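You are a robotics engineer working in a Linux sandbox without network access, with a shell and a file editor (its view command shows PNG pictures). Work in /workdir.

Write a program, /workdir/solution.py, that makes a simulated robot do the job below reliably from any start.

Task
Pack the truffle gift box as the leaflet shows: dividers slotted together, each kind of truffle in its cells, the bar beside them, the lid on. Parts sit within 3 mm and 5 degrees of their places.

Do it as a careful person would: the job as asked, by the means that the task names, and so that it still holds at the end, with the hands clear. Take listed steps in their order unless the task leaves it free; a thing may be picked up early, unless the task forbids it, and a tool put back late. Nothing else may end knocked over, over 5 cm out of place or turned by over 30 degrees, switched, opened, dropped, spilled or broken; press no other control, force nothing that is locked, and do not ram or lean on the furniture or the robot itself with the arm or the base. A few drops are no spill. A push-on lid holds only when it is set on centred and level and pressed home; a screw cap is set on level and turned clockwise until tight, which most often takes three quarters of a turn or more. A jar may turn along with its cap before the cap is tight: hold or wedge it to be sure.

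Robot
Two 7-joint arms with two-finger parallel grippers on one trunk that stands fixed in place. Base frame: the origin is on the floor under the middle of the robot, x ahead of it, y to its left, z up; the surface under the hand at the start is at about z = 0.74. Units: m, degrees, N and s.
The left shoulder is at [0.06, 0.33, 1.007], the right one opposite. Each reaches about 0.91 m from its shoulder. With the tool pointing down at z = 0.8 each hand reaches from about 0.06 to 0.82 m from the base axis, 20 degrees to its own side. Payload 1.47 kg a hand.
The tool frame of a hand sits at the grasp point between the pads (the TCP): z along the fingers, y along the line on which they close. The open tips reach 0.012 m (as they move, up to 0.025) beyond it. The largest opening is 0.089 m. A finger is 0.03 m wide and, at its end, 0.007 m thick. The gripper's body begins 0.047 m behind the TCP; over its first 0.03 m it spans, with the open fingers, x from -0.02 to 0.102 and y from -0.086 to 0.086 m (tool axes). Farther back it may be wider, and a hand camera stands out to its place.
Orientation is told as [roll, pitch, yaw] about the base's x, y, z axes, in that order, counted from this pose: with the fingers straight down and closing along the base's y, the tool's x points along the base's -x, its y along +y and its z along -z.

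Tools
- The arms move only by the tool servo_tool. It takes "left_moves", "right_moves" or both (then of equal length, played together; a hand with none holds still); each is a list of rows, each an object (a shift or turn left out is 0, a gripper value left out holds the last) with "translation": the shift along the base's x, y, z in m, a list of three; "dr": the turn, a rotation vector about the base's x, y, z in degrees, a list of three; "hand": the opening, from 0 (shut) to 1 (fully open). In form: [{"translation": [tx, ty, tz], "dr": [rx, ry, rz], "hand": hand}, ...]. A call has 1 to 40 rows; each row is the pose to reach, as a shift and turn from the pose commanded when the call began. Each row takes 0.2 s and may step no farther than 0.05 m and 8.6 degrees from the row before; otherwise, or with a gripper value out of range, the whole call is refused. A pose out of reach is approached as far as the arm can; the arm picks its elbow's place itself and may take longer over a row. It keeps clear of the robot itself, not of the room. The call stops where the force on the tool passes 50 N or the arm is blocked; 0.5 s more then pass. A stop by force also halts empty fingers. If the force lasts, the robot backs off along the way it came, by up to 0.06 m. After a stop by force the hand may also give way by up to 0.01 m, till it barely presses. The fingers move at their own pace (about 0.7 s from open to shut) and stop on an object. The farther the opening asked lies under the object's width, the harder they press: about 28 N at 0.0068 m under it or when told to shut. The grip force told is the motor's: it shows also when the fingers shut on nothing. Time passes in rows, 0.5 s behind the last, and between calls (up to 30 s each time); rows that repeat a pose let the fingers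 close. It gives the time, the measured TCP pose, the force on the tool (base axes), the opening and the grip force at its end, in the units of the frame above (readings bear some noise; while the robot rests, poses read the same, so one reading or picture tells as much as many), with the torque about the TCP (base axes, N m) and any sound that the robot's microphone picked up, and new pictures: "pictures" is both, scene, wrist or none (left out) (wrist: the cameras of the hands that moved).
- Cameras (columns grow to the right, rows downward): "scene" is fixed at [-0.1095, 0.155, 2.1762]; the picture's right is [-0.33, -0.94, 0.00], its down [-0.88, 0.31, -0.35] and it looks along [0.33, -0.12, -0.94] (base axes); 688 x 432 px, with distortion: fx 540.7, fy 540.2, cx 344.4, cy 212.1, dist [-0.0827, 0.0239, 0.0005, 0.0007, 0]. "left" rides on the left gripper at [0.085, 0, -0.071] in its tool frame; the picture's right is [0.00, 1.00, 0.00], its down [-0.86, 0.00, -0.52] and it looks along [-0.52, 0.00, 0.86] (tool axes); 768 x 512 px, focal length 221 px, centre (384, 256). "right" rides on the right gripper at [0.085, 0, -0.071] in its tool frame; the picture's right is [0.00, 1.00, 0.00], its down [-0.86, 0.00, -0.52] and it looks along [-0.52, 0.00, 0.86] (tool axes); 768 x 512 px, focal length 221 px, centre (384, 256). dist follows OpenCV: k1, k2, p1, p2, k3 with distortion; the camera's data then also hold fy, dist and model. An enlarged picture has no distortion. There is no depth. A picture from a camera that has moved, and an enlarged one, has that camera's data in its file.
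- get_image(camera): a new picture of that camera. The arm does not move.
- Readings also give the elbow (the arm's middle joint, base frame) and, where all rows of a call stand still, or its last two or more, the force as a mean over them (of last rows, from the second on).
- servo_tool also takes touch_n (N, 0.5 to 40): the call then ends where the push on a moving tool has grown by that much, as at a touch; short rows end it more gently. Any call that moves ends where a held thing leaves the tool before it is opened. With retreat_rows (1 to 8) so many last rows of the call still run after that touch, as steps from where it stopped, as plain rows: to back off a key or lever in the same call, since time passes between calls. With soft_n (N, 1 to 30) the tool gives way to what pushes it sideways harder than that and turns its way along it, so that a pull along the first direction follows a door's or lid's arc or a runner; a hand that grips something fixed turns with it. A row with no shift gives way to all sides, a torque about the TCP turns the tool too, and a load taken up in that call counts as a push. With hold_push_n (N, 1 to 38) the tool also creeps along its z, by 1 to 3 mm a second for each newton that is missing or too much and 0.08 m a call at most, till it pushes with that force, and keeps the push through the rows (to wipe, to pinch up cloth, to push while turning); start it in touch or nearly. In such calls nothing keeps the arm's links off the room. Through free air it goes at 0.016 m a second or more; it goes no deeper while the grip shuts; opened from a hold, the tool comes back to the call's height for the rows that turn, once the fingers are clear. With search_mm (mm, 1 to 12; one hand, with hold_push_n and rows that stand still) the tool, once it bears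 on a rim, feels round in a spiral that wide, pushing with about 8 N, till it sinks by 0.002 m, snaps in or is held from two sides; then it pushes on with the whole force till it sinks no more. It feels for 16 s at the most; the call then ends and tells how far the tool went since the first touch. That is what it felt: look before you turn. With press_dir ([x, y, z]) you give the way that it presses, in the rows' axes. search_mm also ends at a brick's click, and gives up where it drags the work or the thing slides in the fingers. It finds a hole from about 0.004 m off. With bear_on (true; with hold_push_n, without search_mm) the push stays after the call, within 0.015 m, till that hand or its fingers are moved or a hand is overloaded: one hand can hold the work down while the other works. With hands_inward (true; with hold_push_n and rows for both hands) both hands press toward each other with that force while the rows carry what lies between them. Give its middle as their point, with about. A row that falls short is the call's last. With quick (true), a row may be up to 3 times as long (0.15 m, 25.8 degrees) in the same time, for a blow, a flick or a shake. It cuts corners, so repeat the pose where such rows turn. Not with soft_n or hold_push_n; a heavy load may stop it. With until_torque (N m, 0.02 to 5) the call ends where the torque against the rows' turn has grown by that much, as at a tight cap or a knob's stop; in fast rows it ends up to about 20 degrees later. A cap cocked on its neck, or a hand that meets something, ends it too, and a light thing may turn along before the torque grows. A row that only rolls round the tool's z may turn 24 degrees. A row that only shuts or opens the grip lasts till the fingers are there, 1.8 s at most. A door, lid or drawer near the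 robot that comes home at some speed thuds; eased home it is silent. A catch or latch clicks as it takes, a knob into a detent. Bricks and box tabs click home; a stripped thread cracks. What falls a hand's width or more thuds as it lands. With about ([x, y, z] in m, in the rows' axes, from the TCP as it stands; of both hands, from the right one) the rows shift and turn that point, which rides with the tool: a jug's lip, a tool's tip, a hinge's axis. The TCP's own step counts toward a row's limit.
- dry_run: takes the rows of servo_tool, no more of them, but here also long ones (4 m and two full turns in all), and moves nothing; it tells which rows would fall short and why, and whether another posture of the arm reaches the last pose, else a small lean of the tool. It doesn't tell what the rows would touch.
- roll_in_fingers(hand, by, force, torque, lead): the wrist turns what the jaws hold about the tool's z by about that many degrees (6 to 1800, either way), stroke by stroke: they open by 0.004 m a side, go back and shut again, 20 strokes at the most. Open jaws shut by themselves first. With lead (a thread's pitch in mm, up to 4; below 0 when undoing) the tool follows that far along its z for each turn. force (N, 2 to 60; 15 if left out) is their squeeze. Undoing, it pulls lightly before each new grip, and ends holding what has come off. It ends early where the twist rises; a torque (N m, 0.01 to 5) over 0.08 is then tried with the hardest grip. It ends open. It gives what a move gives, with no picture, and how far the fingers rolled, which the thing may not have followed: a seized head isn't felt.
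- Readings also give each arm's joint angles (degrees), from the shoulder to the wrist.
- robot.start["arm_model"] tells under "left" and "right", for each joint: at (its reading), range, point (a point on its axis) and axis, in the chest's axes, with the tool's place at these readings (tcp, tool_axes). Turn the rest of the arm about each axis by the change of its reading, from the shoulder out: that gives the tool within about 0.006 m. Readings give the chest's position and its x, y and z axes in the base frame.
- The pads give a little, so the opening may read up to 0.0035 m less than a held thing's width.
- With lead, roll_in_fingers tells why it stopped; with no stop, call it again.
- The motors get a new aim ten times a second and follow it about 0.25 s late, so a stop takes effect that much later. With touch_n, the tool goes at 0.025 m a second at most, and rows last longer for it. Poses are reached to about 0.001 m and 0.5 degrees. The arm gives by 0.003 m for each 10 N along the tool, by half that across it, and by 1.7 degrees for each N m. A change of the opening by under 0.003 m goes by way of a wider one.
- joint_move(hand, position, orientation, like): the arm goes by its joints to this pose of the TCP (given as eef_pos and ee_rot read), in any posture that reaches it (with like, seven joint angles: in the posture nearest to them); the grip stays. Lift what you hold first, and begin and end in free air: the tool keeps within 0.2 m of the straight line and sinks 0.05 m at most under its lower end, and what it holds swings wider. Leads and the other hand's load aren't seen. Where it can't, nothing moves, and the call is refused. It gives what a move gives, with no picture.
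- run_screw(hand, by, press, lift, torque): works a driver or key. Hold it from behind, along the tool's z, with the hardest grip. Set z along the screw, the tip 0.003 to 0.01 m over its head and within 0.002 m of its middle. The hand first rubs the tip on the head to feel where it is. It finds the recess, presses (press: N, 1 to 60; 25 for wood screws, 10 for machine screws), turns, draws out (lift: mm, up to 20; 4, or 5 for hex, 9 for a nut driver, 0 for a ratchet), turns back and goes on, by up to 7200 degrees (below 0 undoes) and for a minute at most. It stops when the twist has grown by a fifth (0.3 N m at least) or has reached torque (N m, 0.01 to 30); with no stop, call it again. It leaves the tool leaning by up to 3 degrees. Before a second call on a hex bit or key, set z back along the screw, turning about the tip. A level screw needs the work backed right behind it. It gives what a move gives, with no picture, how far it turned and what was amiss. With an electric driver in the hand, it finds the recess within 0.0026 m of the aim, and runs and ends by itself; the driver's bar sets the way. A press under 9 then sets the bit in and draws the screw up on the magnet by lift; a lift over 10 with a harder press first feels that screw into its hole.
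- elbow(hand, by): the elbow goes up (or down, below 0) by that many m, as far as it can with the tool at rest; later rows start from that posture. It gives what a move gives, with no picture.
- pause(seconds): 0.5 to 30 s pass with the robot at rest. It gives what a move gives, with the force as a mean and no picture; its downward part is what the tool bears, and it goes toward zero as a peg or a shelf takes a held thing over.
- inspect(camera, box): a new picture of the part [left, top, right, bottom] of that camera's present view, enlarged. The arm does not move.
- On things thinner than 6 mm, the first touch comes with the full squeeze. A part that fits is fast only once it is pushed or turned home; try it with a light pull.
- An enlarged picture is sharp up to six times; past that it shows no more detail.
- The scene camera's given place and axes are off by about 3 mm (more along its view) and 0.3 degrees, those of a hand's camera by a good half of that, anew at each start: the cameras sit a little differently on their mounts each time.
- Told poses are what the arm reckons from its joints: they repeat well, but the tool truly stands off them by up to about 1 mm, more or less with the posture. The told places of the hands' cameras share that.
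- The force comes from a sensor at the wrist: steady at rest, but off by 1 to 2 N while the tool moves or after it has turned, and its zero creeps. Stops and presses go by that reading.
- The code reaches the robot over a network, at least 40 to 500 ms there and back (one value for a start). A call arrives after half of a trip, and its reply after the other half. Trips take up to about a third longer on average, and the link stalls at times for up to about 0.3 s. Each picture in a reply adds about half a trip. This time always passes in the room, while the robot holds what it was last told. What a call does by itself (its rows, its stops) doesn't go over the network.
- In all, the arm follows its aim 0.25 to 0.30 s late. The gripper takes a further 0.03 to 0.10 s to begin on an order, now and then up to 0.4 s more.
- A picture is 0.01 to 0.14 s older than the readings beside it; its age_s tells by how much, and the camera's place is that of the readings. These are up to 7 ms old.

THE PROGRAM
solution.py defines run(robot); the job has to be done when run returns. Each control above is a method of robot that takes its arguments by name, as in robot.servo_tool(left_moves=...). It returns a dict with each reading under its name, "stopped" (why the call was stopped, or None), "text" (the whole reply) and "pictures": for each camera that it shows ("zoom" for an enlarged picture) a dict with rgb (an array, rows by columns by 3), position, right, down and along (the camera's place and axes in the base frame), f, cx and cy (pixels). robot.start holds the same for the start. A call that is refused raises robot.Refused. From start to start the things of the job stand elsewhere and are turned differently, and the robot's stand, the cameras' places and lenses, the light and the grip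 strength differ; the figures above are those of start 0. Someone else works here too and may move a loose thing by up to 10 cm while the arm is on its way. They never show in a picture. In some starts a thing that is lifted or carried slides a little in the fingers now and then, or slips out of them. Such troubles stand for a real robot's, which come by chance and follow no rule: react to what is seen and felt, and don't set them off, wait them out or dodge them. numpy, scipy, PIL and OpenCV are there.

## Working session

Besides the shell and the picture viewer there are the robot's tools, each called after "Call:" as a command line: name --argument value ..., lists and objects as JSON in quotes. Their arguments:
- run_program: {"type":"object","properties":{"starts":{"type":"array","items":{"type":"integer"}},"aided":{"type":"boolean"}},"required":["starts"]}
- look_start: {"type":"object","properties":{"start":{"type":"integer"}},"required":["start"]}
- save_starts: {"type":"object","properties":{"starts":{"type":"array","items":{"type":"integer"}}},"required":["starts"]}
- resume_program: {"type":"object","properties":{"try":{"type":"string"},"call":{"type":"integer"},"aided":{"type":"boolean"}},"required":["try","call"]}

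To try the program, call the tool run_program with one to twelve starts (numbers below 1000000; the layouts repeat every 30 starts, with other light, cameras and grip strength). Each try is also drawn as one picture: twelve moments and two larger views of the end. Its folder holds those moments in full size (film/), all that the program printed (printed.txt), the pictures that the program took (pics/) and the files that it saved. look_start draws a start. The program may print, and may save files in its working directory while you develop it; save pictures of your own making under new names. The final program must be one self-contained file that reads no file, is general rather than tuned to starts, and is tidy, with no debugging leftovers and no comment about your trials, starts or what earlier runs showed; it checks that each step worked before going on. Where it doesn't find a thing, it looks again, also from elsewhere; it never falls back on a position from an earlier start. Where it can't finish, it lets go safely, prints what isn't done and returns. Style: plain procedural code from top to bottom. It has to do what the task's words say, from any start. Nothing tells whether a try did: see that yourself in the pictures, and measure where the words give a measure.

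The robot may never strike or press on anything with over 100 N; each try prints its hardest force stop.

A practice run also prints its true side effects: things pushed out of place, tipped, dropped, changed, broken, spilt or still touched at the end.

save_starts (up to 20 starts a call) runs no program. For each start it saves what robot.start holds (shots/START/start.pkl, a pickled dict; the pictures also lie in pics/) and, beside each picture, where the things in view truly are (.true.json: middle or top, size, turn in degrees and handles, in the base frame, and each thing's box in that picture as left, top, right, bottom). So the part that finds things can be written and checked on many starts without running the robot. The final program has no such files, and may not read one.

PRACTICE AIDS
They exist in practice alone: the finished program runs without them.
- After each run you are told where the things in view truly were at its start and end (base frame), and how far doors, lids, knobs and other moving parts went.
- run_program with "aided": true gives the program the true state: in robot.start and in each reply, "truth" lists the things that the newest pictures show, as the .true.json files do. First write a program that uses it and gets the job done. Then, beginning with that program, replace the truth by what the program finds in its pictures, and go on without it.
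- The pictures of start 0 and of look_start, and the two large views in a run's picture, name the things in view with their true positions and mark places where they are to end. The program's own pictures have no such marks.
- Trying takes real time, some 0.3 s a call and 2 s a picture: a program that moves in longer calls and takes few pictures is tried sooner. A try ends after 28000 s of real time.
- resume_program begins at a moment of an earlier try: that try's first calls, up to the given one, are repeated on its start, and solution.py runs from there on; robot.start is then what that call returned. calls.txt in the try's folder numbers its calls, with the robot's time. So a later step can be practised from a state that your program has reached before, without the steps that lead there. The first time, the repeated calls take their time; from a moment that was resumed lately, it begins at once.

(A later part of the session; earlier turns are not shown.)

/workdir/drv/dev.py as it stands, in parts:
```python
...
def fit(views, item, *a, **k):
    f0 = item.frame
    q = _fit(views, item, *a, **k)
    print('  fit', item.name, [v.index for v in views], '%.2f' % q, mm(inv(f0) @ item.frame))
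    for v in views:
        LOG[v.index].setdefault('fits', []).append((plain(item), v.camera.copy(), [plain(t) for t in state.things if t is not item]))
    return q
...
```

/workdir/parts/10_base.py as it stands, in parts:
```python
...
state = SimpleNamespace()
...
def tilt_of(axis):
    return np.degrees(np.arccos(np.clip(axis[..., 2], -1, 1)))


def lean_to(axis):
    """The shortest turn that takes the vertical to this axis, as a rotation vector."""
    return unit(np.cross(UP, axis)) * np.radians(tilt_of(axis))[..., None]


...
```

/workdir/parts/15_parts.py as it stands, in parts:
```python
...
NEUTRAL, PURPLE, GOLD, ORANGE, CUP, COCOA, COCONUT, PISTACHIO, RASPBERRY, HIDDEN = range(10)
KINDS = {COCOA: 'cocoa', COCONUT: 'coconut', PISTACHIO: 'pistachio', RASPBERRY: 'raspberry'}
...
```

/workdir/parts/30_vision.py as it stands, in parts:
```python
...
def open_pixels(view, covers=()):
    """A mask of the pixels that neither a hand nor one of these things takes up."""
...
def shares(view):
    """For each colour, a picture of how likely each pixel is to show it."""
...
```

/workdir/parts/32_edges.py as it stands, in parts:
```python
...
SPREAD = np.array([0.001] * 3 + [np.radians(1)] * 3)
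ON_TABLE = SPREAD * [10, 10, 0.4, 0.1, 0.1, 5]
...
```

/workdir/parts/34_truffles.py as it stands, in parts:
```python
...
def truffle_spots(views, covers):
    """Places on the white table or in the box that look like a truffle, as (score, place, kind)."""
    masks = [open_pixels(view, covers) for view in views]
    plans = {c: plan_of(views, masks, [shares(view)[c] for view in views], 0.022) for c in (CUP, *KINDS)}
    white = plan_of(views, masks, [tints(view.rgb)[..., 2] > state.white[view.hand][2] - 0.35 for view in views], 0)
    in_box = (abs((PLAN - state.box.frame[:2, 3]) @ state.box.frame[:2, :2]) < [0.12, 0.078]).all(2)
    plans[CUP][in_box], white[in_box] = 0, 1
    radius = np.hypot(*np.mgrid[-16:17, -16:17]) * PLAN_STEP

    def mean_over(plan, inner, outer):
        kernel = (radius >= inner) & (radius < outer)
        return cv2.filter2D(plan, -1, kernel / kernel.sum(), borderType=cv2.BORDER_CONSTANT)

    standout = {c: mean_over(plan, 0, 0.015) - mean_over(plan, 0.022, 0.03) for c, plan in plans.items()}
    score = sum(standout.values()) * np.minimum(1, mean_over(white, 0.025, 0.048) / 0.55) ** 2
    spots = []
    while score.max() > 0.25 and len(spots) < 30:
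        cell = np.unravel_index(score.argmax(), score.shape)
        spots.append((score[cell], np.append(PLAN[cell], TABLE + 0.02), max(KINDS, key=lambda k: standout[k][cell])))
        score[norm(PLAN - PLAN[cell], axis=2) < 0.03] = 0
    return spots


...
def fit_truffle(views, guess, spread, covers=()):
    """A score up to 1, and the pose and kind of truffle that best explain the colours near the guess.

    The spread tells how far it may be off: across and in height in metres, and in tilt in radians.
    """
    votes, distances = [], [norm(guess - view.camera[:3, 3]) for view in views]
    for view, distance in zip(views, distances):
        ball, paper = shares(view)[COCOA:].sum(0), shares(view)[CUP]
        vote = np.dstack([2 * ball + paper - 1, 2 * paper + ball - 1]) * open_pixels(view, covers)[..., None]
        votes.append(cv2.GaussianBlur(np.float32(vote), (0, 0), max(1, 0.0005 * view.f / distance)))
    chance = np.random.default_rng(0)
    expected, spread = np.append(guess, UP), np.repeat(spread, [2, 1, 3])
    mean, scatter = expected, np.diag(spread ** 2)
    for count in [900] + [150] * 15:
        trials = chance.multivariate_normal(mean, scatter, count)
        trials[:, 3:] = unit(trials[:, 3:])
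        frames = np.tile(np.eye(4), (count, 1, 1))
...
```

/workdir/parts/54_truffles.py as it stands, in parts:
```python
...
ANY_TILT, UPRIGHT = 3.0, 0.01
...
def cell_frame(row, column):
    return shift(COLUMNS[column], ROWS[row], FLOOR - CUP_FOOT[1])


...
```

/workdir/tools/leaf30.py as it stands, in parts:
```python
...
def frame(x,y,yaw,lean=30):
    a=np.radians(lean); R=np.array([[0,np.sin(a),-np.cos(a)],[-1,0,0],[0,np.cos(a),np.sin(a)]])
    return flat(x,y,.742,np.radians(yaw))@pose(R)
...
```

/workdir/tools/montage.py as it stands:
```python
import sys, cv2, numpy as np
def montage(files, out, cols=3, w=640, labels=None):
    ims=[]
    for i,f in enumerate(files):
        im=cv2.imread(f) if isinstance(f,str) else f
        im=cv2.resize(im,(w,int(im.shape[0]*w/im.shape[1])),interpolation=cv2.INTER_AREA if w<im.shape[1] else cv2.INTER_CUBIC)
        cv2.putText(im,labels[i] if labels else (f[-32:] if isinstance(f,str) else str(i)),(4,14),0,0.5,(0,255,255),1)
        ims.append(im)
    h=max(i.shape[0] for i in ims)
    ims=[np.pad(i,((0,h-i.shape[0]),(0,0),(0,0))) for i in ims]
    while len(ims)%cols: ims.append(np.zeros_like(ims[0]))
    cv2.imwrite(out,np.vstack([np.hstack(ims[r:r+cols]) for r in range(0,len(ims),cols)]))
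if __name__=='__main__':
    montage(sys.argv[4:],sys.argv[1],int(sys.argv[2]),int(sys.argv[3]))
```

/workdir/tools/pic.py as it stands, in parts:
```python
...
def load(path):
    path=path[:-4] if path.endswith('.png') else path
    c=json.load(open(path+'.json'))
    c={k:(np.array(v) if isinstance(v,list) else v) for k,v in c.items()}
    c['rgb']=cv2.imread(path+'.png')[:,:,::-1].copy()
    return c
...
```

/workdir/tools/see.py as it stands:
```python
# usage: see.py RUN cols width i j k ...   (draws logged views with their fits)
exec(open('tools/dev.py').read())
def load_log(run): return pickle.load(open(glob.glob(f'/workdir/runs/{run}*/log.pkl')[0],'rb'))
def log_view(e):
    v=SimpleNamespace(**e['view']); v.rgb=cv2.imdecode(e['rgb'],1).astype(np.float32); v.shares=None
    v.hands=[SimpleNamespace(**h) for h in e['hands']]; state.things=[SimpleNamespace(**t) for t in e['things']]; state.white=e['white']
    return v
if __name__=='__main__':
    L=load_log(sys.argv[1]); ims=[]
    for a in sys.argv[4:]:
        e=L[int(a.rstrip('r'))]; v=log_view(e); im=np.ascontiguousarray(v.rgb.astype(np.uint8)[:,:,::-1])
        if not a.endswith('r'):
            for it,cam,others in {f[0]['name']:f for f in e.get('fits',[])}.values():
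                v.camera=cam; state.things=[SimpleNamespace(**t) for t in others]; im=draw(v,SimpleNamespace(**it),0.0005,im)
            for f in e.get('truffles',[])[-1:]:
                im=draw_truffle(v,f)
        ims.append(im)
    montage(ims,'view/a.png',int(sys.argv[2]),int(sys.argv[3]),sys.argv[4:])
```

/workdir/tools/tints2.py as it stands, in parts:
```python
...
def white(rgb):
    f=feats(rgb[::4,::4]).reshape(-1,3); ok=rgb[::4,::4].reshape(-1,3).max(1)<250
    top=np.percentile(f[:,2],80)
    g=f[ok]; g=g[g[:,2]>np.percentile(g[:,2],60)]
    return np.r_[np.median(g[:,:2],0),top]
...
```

View /workdir/view/a.png

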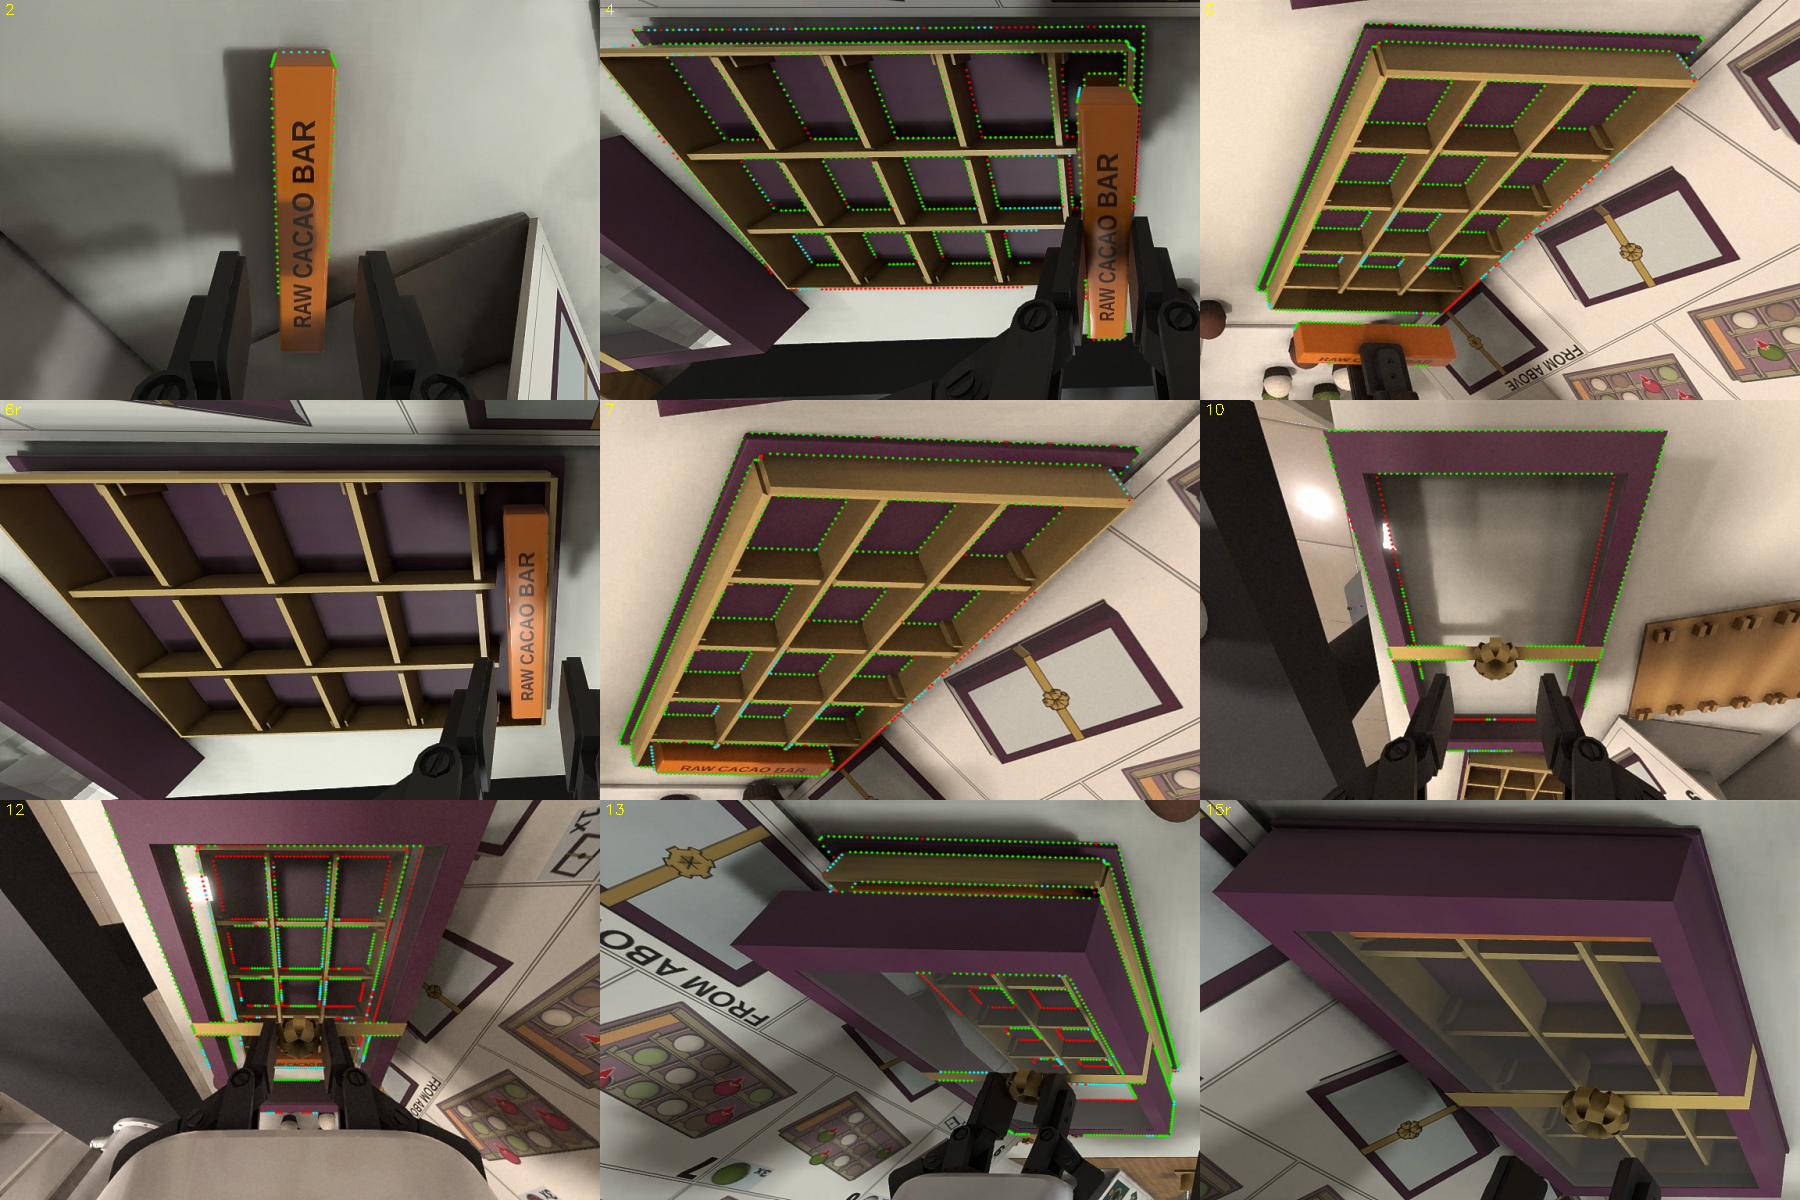

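View /workdir/runs/018_start0/film.png

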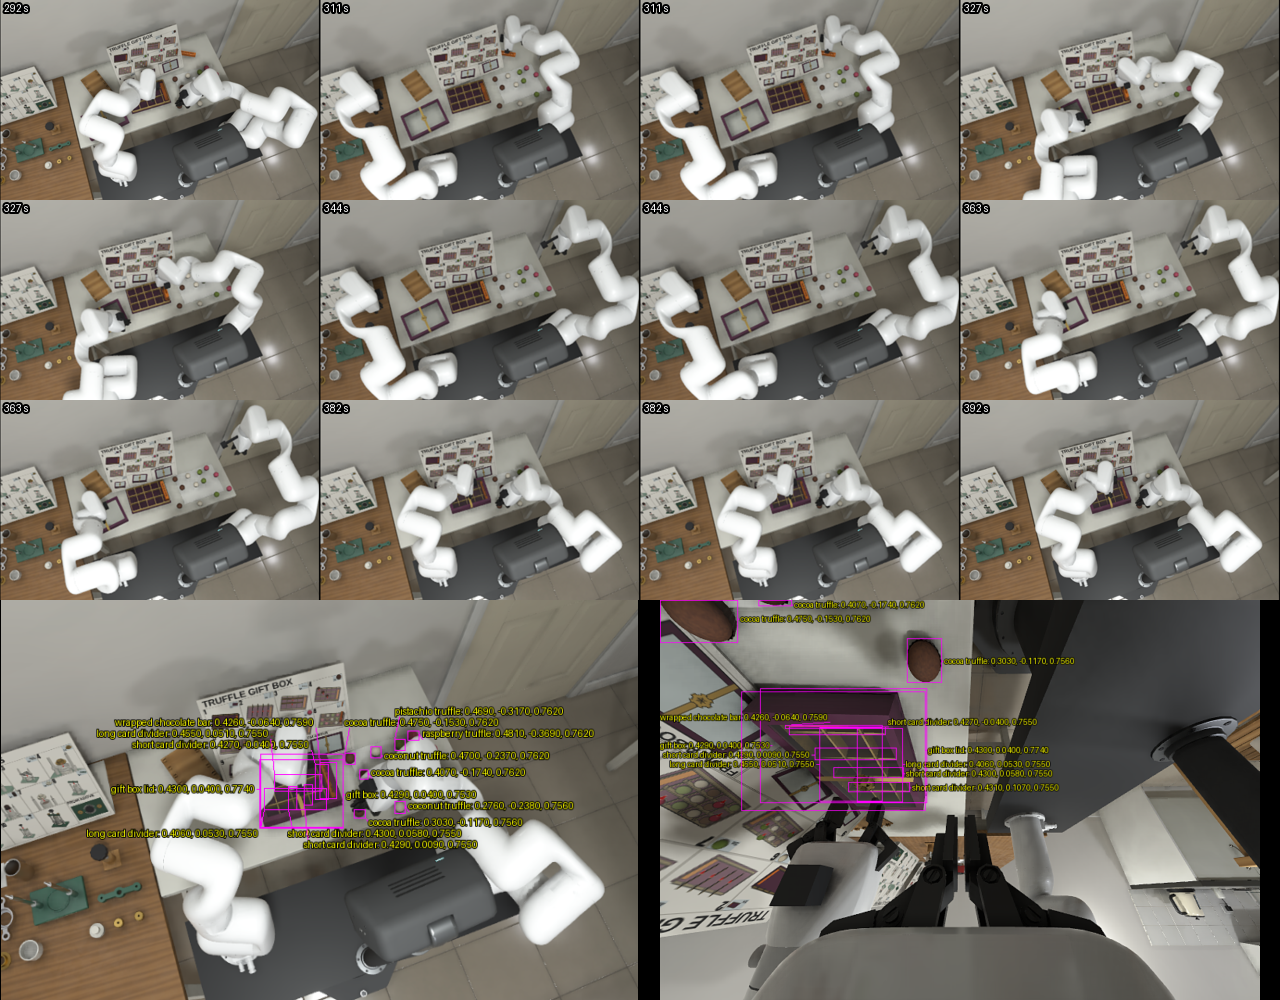

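```bash
cd /workdir && ls view | head -80; ls runs/002_start1/pics | head -30; ls pics | head
```

```text
a.png
b.png
ba.pkl
coarse.pkl
leaf.pkl
m0.png
m1.png
m2.png
000_left.json
000_left.png
000_right.json
000_right.png
000_scene.json
000_scene.png
```

```bash
cd /workdir && ls -la runs/002_start1 runs/004_start0/pics runs/005_start0/pics | head -80; python3 - <<'E'
import pickle
L=pickle.load(open('view/leaf.pkl','rb')); print(type(L), len(L))
E
cat tools/leaf30.py | head -30
```

```text
runs/002_start1:
total 12
drwxr-xr-x  3 agent agent 4096 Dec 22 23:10 .
drwxr-xr-x 45 agent agent 4096 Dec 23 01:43 ..
drwxr-xr-x  2 agent agent 4096 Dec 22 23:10 pics

runs/004_start0/pics:
total 4816
drwxr-xr-x 2 agent agent   4096 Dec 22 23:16 .
drwxr-xr-x 4 agent agent   4096 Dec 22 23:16 ..
-rw-r--r-- 1 agent agent    194 Jan  1  1970 000_left.json
-rw-r--r-- 1 agent agent 651357 Jan  1  1970 000_left.png
-rw-r--r-- 1 agent agent    195 Jan  1  1970 000_right.json
-rw-r--r-- 1 agent agent 506977 Jan  1  1970 000_right.png
-rw-r--r-- 1 agent agent    277 Jan  1  1970 000_scene.json
-rw-r--r-- 1 agent agent 430824 Jan  1  1970 000_scene.png
-rw-r--r-- 1 agent agent    196 Jan  1  1970 002_right.json
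-rw-r--r-- 1 agent agent 511766 Jan  1  1970 002_right.png
-rw-r--r-- 1 agent agent    195 Jan  1  1970 003_zoom.json
-rw-r--r-- 1 agent agent 514900 Jan  1  1970 003_zoom.png
-rw-r--r-- 1 agent agent    192 Jan  1  1970 004_right.json
-rw-r--r-- 1 agent agent 490501 Jan  1  1970 004_right.png
-rw-r--r-- 1 agent agent    194 Jan  1  1970 006_right.json
-rw-r--r-- 1 agent agent 507022 Jan  1  1970 006_right.png
-rw-r--r-- 1 agent agent    196 Jan  1  1970 007_left.json
-rw-r--r-- 1 agent agent 622826 Jan  1  1970 007_left.png
-rw-r--r-- 1 agent agent    194 Jan  1  1970 008_left.json
-rw-r--r-- 1 agent agent 632887 Jan  1  1970 008_left.png

runs/005_start0/pics:
total 11240
drwxr-xr-x 2 agent agent   4096 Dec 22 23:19 .
drwxr-xr-x 4 agent agent   4096 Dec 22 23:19 ..
-rw-r--r-- 1 agent agent    194 Jan  1  1970 000_left.json
-rw-r--r-- 1 agent agent 651357 Jan  1  1970 000_left.png
-rw-r--r-- 1 agent agent    195 Jan  1  1970 000_right.json
-rw-r--r-- 1 agent agent 506977 Jan  1  1970 000_right.png
-rw-r--r-- 1 agent agent    277 Jan  1  1970 000_scene.json
-rw-r--r-- 1 agent agent 430824 Jan  1  1970 000_scene.png
-rw-r--r-- 1 agent agent    196 Jan  1  1970 002_right.json
-rw-r--r-- 1 agent agent 510572 Jan  1  1970 002_right.png
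-rw-r--r-- 1 agent agent    192 Jan  1  1970 003_zoom.json
-rw-r--r-- 1 agent agent 520513 Jan  1  1970 003_zoom.png
-rw-r--r-- 1 agent agent    197 Jan  1  1970 017_right.json
-rw-r--r-- 1 agent agent 519526 Jan  1  1970 017_right.png
-rw-r--r-- 1 agent agent    196 Jan  1  1970 018_zoom.json
-rw-r--r-- 1 agent agent 446088 Jan  1  1970 018_zoom.png
-rw-r--r-- 1 agent agent    195 Jan  1  1970 020_right.json
-rw-r--r-- 1 agent agent 478924 Jan  1  1970 020_right.png
-rw-r--r-- 1 agent agent    194 Jan  1  1970 021_zoom.json
-rw-r--r-- 1 agent agent 420463 Jan  1  1970 021_zoom.png
-rw-r--r-- 1 agent agent    193 Jan  1  1970 022_zoom.json
-rw-r--r-- 1 agent agent 427002 Jan  1  1970 022_zoom.png
-rw-r--r-- 1 agent agent    194 Jan  1  1970 023_zoom.json
-rw-r--r-- 1 agent agent 400702 Jan  1  1970 023_zoom.png
-rw-r--r-- 1 agent agent    197 Jan  1  1970 026_right.json
-rw-r--r-- 1 agent agent 474185 Jan  1  1970 026_right.png
-rw-r--r-- 1 agent agent    195 Jan  1  1970 027_zoom.json
-rw-r--r-- 1 agent agent 422084 Jan  1  1970 027_zoom.png
-rw-r--r-- 1 agent agent    196 Jan  1  1970 028_right.json
-rw-r--r-- 1 agent agent 502870 Jan  1  1970 028_right.png
-rw-r--r-- 1 agent agent    193 Jan  1  1970 029_zoom.json
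-rw-r--r-- 1 agent agent 447758 Jan  1  1970 029_zoom.png
-rw-r--r-- 1 agent agent    197 Jan  1  1970 030_left.json
-rw-r--r-- 1 agent agent 626807 Jan  1  1970 030_left.png
-rw-r--r-- 1 agent agent    197 Jan  1  1970 032_zoom.json
-rw-r--r-- 1 agent agent 580687 Jan  1  1970 032_zoom.png
-rw-r--r-- 1 agent agent    197 Jan  1  1970 033_zoom.json
-rw-r--r-- 1 agent agent 572455 Jan  1  1970 033_zoom.png
-rw-r--r-- 1 agent agent    198 Jan  1  1970 035_left.json
-rw-r--r-- 1 agent agent 631226 Jan  1  1970 035_left.png
-rw-r--r-- 1 agent agent    199 Jan  1  1970 037_zoom.json
-rw-r--r-- 1 agent agent 597097 Jan  1  1970 037_zoom.png
-rw-r--r-- 1 agent agent    196 Jan  1  1970 039_left.json
-rw-r--r-- 1 agent agent 633563 Jan  1  1970 039_left.png
-rw-r--r-- 1 agent agent    193 Jan  1  1970 040_zoom.json
-rw-r--r-- 1 agent agent 567207 Jan  1  1970 040_zoom.png
<class 'dict'> 30
import sys,pickle,json; sys.path.insert(0,'tools')
from fit0 import *
from pic import load
from montage import montage
from scipy.optimize import minimize
def frame(x,y,yaw,lean=30):
    a=np.radians(lean); R=np.array([[0,np.sin(a),-np.cos(a)],[-1,0,0],[0,np.cos(a),np.sin(a)]])
    return flat(x,y,.742,np.radians(yaw))@pose(R)
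def tex(p,T,res=.002,xr=(-.21,.21),yr=(0,.3)):
    X,Y=np.meshgrid(np.arange(xr[0],xr[1],res),np.arange(yr[1],yr[0],-res))
    uv=project(p,told(p),apply(T,np.dstack([X,Y,0*X]))).astype(np.float32)
    im=cv2.remap(p['rgb'],uv[...,0],uv[...,1],cv2.INTER_LINEAR)
    ok=(uv[...,0]>0)&(uv[...,0]<767)&(uv[...,1]>0)&(uv[...,1]<(410 if p['f']<300 else 511))
    return im,ok
ref=load('runs/005_start0/pics/003_zoom')
t,_=tex(ref,frame(.539,-.0065,0))
def hp(im,s):
    g=np.log(im.mean(2)+20).astype(np.float32); return np.clip(cv2.GaussianBlur(g,(0,0),s)-cv2.GaussianBlur(g,(0,0),s*4),-.25,.25)
out=[];res={}
for s in range(30):
    best=None
    for h in ('left','right'):
        p=load(f'shots/{s}/pics/000_{h}'); T=hp(t,1.5)
        for x in np.arange(.48,.74,.008):
            im,ok=tex(p,frame(x,0,0),xr=(-.55,.4))
            m=cv2.matchTemplate(hp(im,1.5)*ok,T,cv2.TM_CCOEFF_NORMED)[0]; k=m.argmax()
            if best is None or m[k]>best[0]: best=(m[k],h,x,-(-.55+k*.002+.21),p)
    _,h,x,y,p=best
    def cost(v):
        im,ok=tex(p,frame(v[0]/100,v[1]/100,v[2],v[3])); a=hp(im,1)*ok; b=hp(t,1)*ok; return -(a*b).sum()/np.sqrt((a*a).sum()*(b*b).sum())
```

```bash
cd /workdir && python3 - <<'E'
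import cv2,numpy as np
ims=[cv2.imread(f'runs/005_start0/pics/{n}_zoom.png') for n in ('003','018','021','022')]
cv2.imwrite('view/a.png',np.vstack([np.hstack(ims[:2]),np.hstack(ims[2:])]))
E
```

```text
(no output)
```

View /workdir/view/a.png

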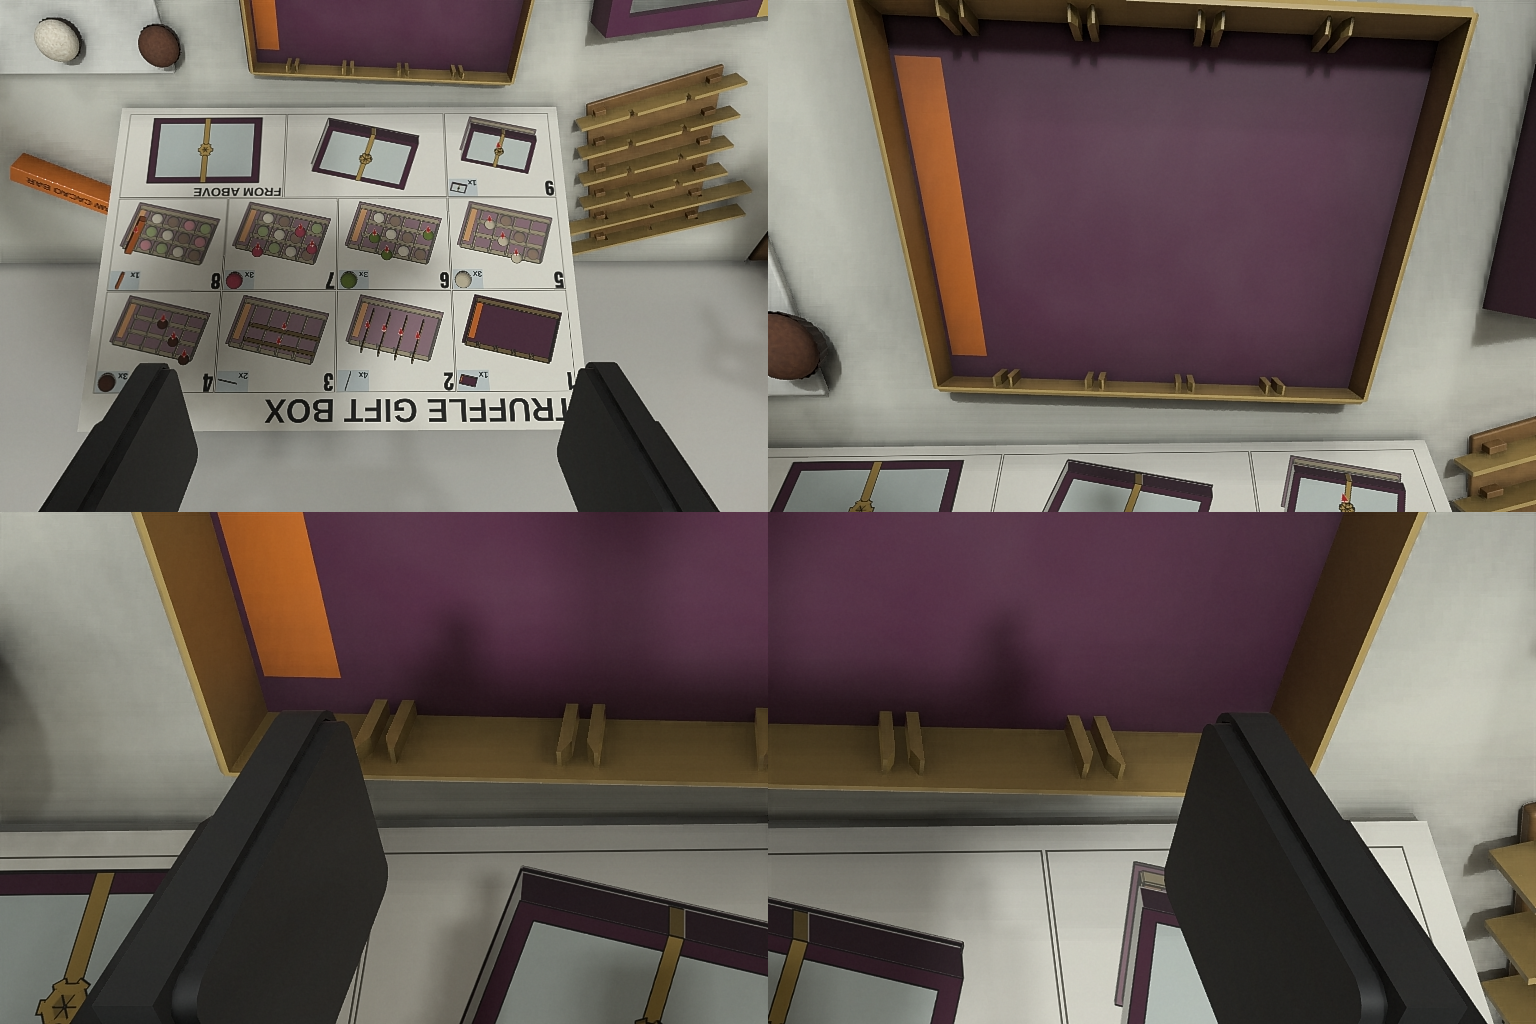

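```bash
cd /workdir && python3 - <<'E'
import pickle,json
s=pickle.load(open('shots/0/start.pkl','rb'))
for h in ('left','right'):
    m=s['arm_model'][h]
    print(h, json.dumps(m)[:1500])
E
grep -m3 "dry:" runs/017*/printed.txt; sed -n 400,420p runs/017*/calls.txt
```

```text
left {"at": [94.79, -25.66, -69.85, 118.04, -25.26, 73.01, -145.19], "range": [[-175.0, 175.0], [-116.0, 118.0], [-175.0, 175.0], [-3.0, 181.0], [-175.0, 175.0], [-95.0, 178.0], [-175.0, 175.0]], "point": [[0.06, 0.33, 0.0], [0.06, 0.33, 0.0], [0.0706, 0.4564, 0.2641], [0.1183, 0.4361, 0.2719], [0.4231, 0.2647, 0.239], [0.4231, 0.2647, 0.239], [0.4856, 0.2215, 0.142]], "axis": [[0.0, 0.0, -1.0], [0.9965, -0.0835, 0.0], [-0.0361, -0.4315, -0.9014], [0.4139, 0.8145, -0.4065], [-0.7858, 0.5451, 0.2921], [0.5704, 0.8213, 0.0019], [-0.0012, -0.0015, 1.0]], "slides": [false, false, false, false, false, false, false], "tcp": [0.4858, 0.2217, -0.0078], "tool_axes": [[-1.0, -0.0005, -0.0012], [-0.0005, 1.0, 0.0015], [0.0012, 0.0015, -1.0]]}
right {"at": [79.96, -33.09, -46.87, 122.69, -24.06, 82.06, -138.4], "range": [[-175.0, 175.0], [-116.0, 118.0], [-175.0, 175.0], [-3.0, 181.0], [-175.0, 175.0], [-95.0, 178.0], [-175.0, 175.0]], "point": [[0.06, -0.33, 0.0], [0.06, -0.33, 0.0], [0.0321, -0.4875, 0.2455], [0.0751, -0.4646, 0.2651], [0.3567, -0.256, 0.288], [0.3567, -0.256, 0.288], [0.4138, -0.2059, 0.1909]], "axis": [[0.0, 0.0, 1.0], [-0.9847, 0.1743, 0.0], [-0.0952, -0.5376, 0.8378], [-0.5666, 0.7212, 0.3985], [0.7402, 0.658, -0.1384], [-0.665, 0.7469, -0.0057], [0.0037, -0.0044, -1.0]], "slides": [false, false, false, false, false, false, false], "tcp": [0.4143, -0.2066, 0.0411], "tool_axes": [[-1.0, -0.0014, -0.0037], [-0.0014, 1.0, -0.0044], [0.0037, -0.0044, -1.0]]}
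  dry: right hand would fall short: row 7, 8 (row 7: joint 1 at its end (1 is at the shoulder); short by 0.029 m and 2.0 degrees; another posture of the arm reaches the last pos
  dry: right hand would fall short: row 8, 9, 10 (row 8: joint 1 at its end (1 is at the shoulder); short by 0.029 m and 2.0 degrees; another posture of the arm reaches the last
  dry: right hand would fall short: row 8, 9, 10 (row 8: joint 1 at its end (1 is at the shoulder); short by 0.007 m and 1.0 degrees; another posture of the arm reaches the last
400 607.5 s dry_run
401 609.5 s servo_tool
402 609.7 s inspect
403 610.8 s dry_run
404 614.3 s servo_tool
405 614.5 s inspect
406 615.0 s dry_run
407 617.0 s servo_tool
408 617.2 s inspect
409 618.3 s dry_run
410 619.9 s servo_tool
411 620.1 s inspect
412 622.6 s servo_tool
413 624.5 s servo_tool
414 625.9 s servo_tool
415 627.6 s servo_tool
416 628.0 s dry_run
417 631.0 s servo_tool
418 632.8 s servo_tool
419 634.6 s servo_tool
420 636.0 s servo_tool
```

```bash
cd /workdir && python3 - <<'E'
s=open('parts/34_truffles.py').read()
s=s.replace("""    plans[CUP][in_box], white[in_box] = 0, 1
""","""    plans[CUP][in_box] *= 0.6
    white[in_box] = 1
""")
s=s.replace("""        ball, paper = shares(view)[COCOA:].sum(0), shares(view)[CUP]
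""","""        white_in_box = shares(view)[NEUTRAL] * (1 - open_pixels(view, [state.box]))
        ball, paper = shares(view)[COCOA:].sum(0) + white_in_box, shares(view)[CUP]
""")
open('parts/34_truffles.py','w').write(s)
E
cat > tools/t_cell.py <<'E'
exec(open('tools/see.py').read().split("if __name__")[0])
L=load_log('017')
for i,cells in ((4,[(0,0),(0,1)]),(9,[(1,1),(1,2)]),(14,[(2,2)]),(19,[(0,1),(0,2)]),(24,[(1,2),(1,3),(2,3),(1,1),(2,2)]),(31,[(1,2),(1,3)]),(36,[(2,3),(1,3)]),(41,[(0,2),(0,3)]),(46,[(1,3),(0,3)]),(56,[(1,3)]),(105,[(1,3)])):
    v=log_view(L[i]); it,cam,others=L[i]['fits'][-1]; v.camera=cam; state.box=SimpleNamespace(**it)
    for c in cells:
        m=(state.box.frame@cell_frame(*c))[:3,3]
        out=[]
        for t in (ANY_TILT,UPRIGHT):
            q,f,k=fit_truffle([v],m,[0.004,0.0003,t]); out.append('%s %.2f d=%s tilt %.0f'%(KINDS[k],q,np.round((f[:2,3]-m[:2])*1000,1),tilt_of(f[:3,2])))
        print(i,c,out)
E
python3 tools/t_cell.py
```

```text
4 (0, 0) ['cocoa 0.70 d=[-0.4 -1.9] tilt 8', 'cocoa 0.70 d=[-0.4 -1.5] tilt 0']
4 (0, 1) ['raspberry -0.19 d=[  4.4 -22.6] tilt 71', 'cocoa -0.30 d=[-10.1 -19.7] tilt 0']
9 (1, 1) ['cocoa 0.70 d=[-0.1 -1.6] tilt 7', 'cocoa 0.69 d=[-0.  -1.5] tilt 0']
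9 (1, 2) ['raspberry -0.23 d=[ -0.3 -20.7] tilt 100', 'cocoa -0.30 d=[ -8.2 -20.1] tilt 0']
14 (2, 2) ['cocoa 0.69 d=[-0.3 -1.6] tilt 9', 'cocoa 0.68 d=[-0.2 -1.2] tilt 0']
19 (0, 1) ['coconut 0.58 d=[-1.  -1.3] tilt 15', 'coconut 0.56 d=[-0.5 -0.8] tilt 0']
19 (0, 2) ['cocoa -0.37 d=[ 5.  37.2] tilt 149', 'cocoa -0.80 d=[-11.8   7.2] tilt 0']
24 (1, 2) ['coconut 0.67 d=[-1.8 -0.9] tilt 32', 'coconut 0.66 d=[-1.6 -1.1] tilt 0']
24 (1, 3) ['coconut 0.35 d=[-0.4 47.6] tilt 26', 'coconut 0.28 d=[-1.  46.1] tilt 2']
24 (2, 3) ['cocoa -0.30 d=[-22.9  -2.2] tilt 130', 'cocoa -0.02 d=[-10.4  46.1] tilt 1']
24 (1, 1) ['cocoa 0.70 d=[ 0.2 -1.2] tilt 5', 'cocoa 0.69 d=[ 0.2 -1.3] tilt 0']
24 (2, 2) ['cocoa 0.72 d=[-0.6 -1.1] tilt 13', 'cocoa 0.70 d=[-0.9 -1. ] tilt 0']
31 (1, 2) ['coconut 0.64 d=[-1.1 -0.1] tilt 17', 'coconut 0.63 d=[-0.9  0.2] tilt 0']
31 (1, 3) ['coconut 0.81 d=[-2.9 -4.8] tilt 73', 'coconut 0.57 d=[-4.  -4.3] tilt 0']
36 (2, 3) ['coconut 0.65 d=[-0.1 -1.5] tilt 17', 'coconut 0.64 d=[ 0.  -1.3] tilt 0']
36 (1, 3) ['coconut 0.78 d=[-2.6 -3.4] tilt 72', 'coconut 0.51 d=[-3.3 -2. ] tilt 0']
41 (0, 2) ['pistachio 0.75 d=[-0.9 -0.5] tilt 3', 'pistachio 0.75 d=[-1.  -0.5] tilt 0']
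41 (0, 3) ['pistachio -0.26 d=[-0.1 28.9] tilt 13', 'pistachio -0.57 d=[-0.8 22.1] tilt 2']
46 (1, 3) ['coconut 0.68 d=[ 2.7 -6.1] tilt 96', 'coconut 0.34 d=[ 1.9 -3. ] tilt 0']
46 (0, 3) ['cocoa 0.76 d=[ 2.4 -3.3] tilt 136', 'cocoa 0.13 d=[ 3.9 -2.1] tilt 0']
56 (1, 3) ['coconut 0.75 d=[-3.  -3.3] tilt 73', 'coconut 0.52 d=[-5.1 -1.4] tilt 0']
105 (1, 3) ['coconut 0.69 d=[ 2.6 -5.5] tilt 97', 'coconut 0.34 d=[ 1.8 -2.3] tilt 0']
```

```bash
cd /workdir && cat > tools/t_prior.py <<'E'
exec(open('tools/see.py').read().split("if __name__")[0])
L=load_log('017')
state.mount={'left':np.eye(4),'right':np.eye(4)}
for i,c in ((3,(0,0)),(4,(0,0)),(8,(1,1)),(9,(1,1)),(13,(2,2)),(14,(2,2)),(18,(0,1)),(19,(0,1)),(23,(1,2)),(24,(1,2)),(40,(0,2)),(41,(0,2))):
    out=[]
    for pr in ([10,10,0.4,0.1,0.1,5],[10,10,1.0,0.25,0.25,5],[10,10,3,1,1,5]):
        ON_TABLE[:]=SPREAD*pr
        v=log_view(L[i]); box=[t for t in state.things if t.name=='box'][0]; state.box=box
        q=fit([v],box); m=(box.frame@cell_frame(*c))[:3,3]
        s='%.2f %s tilt %s'%(q,np.round(m*1000,1),np.round(np.degrees(lean_to(box.frame[:3,2])[:2]),2))
        if i in (4,9,14,19,24,41):
            _,f,k=fit_truffle([v],m,[0.004,0.0003,UPRIGHT]); s+=' d=%s'%np.round((f[:2,3]-m[:2])*1000,1)
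        out.append(s)
    print(i,' | '.join(out))
E
python3 tools/t_prior.py
```

```text
3 0.84 [479.7 129.5 761.7] tilt [ 0.02 -0.03] | 0.90 [479.6 129.4 761.5] tilt [-0.03 -0.19] | 0.89 [479.5 129.4 761.3] tilt [-0.14 -0.46]
4 0.78 [479.9 129.9 761.5] tilt [-0.06 -0.02] d=[-0.4 -1.5] | 0.78 [479.8 130.1 761.2] tilt [-0.18 -0.09] d=[-0.4 -1.6] | 0.79 [479.8 130.2 761. ] tilt [-0.65 -0.13] d=[-0.4 -1.7]
8 0.88 [428.9  82.2 761.7] tilt [-0.   -0.02] | 0.91 [428.8  82.1 761.5] tilt [ 0.07 -0.11] | 0.90 [428.7  82.1 761.4] tilt [ 0.03 -0.46]
9 0.86 [429.6  82.8 761.6] tilt [-0.06  0.02] d=[-0.  -1.4] | 0.91 [429.6  82.9 761.5] tilt [-0.28  0.07] d=[-0.  -1.5] | 0.90 [429.6  82.9 761.5] tilt [-0.76  0.18] d=[-0.1 -1.5]
13 0.85 [378.4  34.6 762.1] tilt [-0.04 -0.01] | 0.87 [378.3  34.7 762. ] tilt [-0.15 -0.08] | 0.85 [378.3  34.8 761.9] tilt [-0.29 -0.19]
14 0.89 [379.1  35.  762.4] tilt [-0.06  0.03] d=[-0.2 -1.2] | 0.91 [379.1  35.  762.8] tilt [-0.38  0.11] d=[-0.2 -1.3] | 0.91 [379.   35.1 762.8] tilt [-0.9   0.03] d=[-0.1 -1.4]
18 0.78 [479.1  79.9 762.2] tilt [-0.03 -0.05] | 0.87 [479.6  80.8 763.6] tilt [ 0.08 -0.25] | 0.91 [479.6  80.8 763.8] tilt [-0.01 -0.77]
19 0.86 [479.5  81.4 763.2] tilt [ 0.08 -0.04] d=[-0.5 -0.8] | 0.92 [479.5  81.3 764. ] tilt [-0.01 -0.11] d=[-0.6 -0.8] | 0.92 [479.5  81.3 764.2] tilt [-0.14 -0.21] d=[-0.6 -0.9]
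23 0.76 [428.9  32.7 762.4] tilt [-0.03 -0.03] | 0.90 [429.2  33.2 763.5] tilt [-0.04 -0.27] | 0.92 [429.   33.3 763.6] tilt [-0.15 -0.72]
24 0.91 [429.4  33.9 763.4] tilt [0.03 0.01] d=[-1.6 -1.1] | 0.95 [429.3  33.8 764. ] tilt [-0.09 -0.06] d=[-1.4 -1.1] | 0.94 [429.2  33.8 764.1] tilt [-0.15 -0.19] d=[-1.3 -1.2]
40 0.66 [479.5  32.5 762.8] tilt [-0.01  0.01] | 0.82 [479.7  32.7 763.7] tilt [-0.33  0.03] | 0.81 [479.7  32.9 763.8] tilt [-0.49  0.05]
41 0.91 [480.1  32.2 762.2] tilt [-0.03 -0.  ] d=[-1.  -0.5] | 0.90 [480.   32.2 762.6] tilt [-0.16  0.03] d=[-1.  -0.6] | 0.88 [479.9  32.1 762.9] tilt [-0.54  0.33] d=[-1.  -0.6]
```

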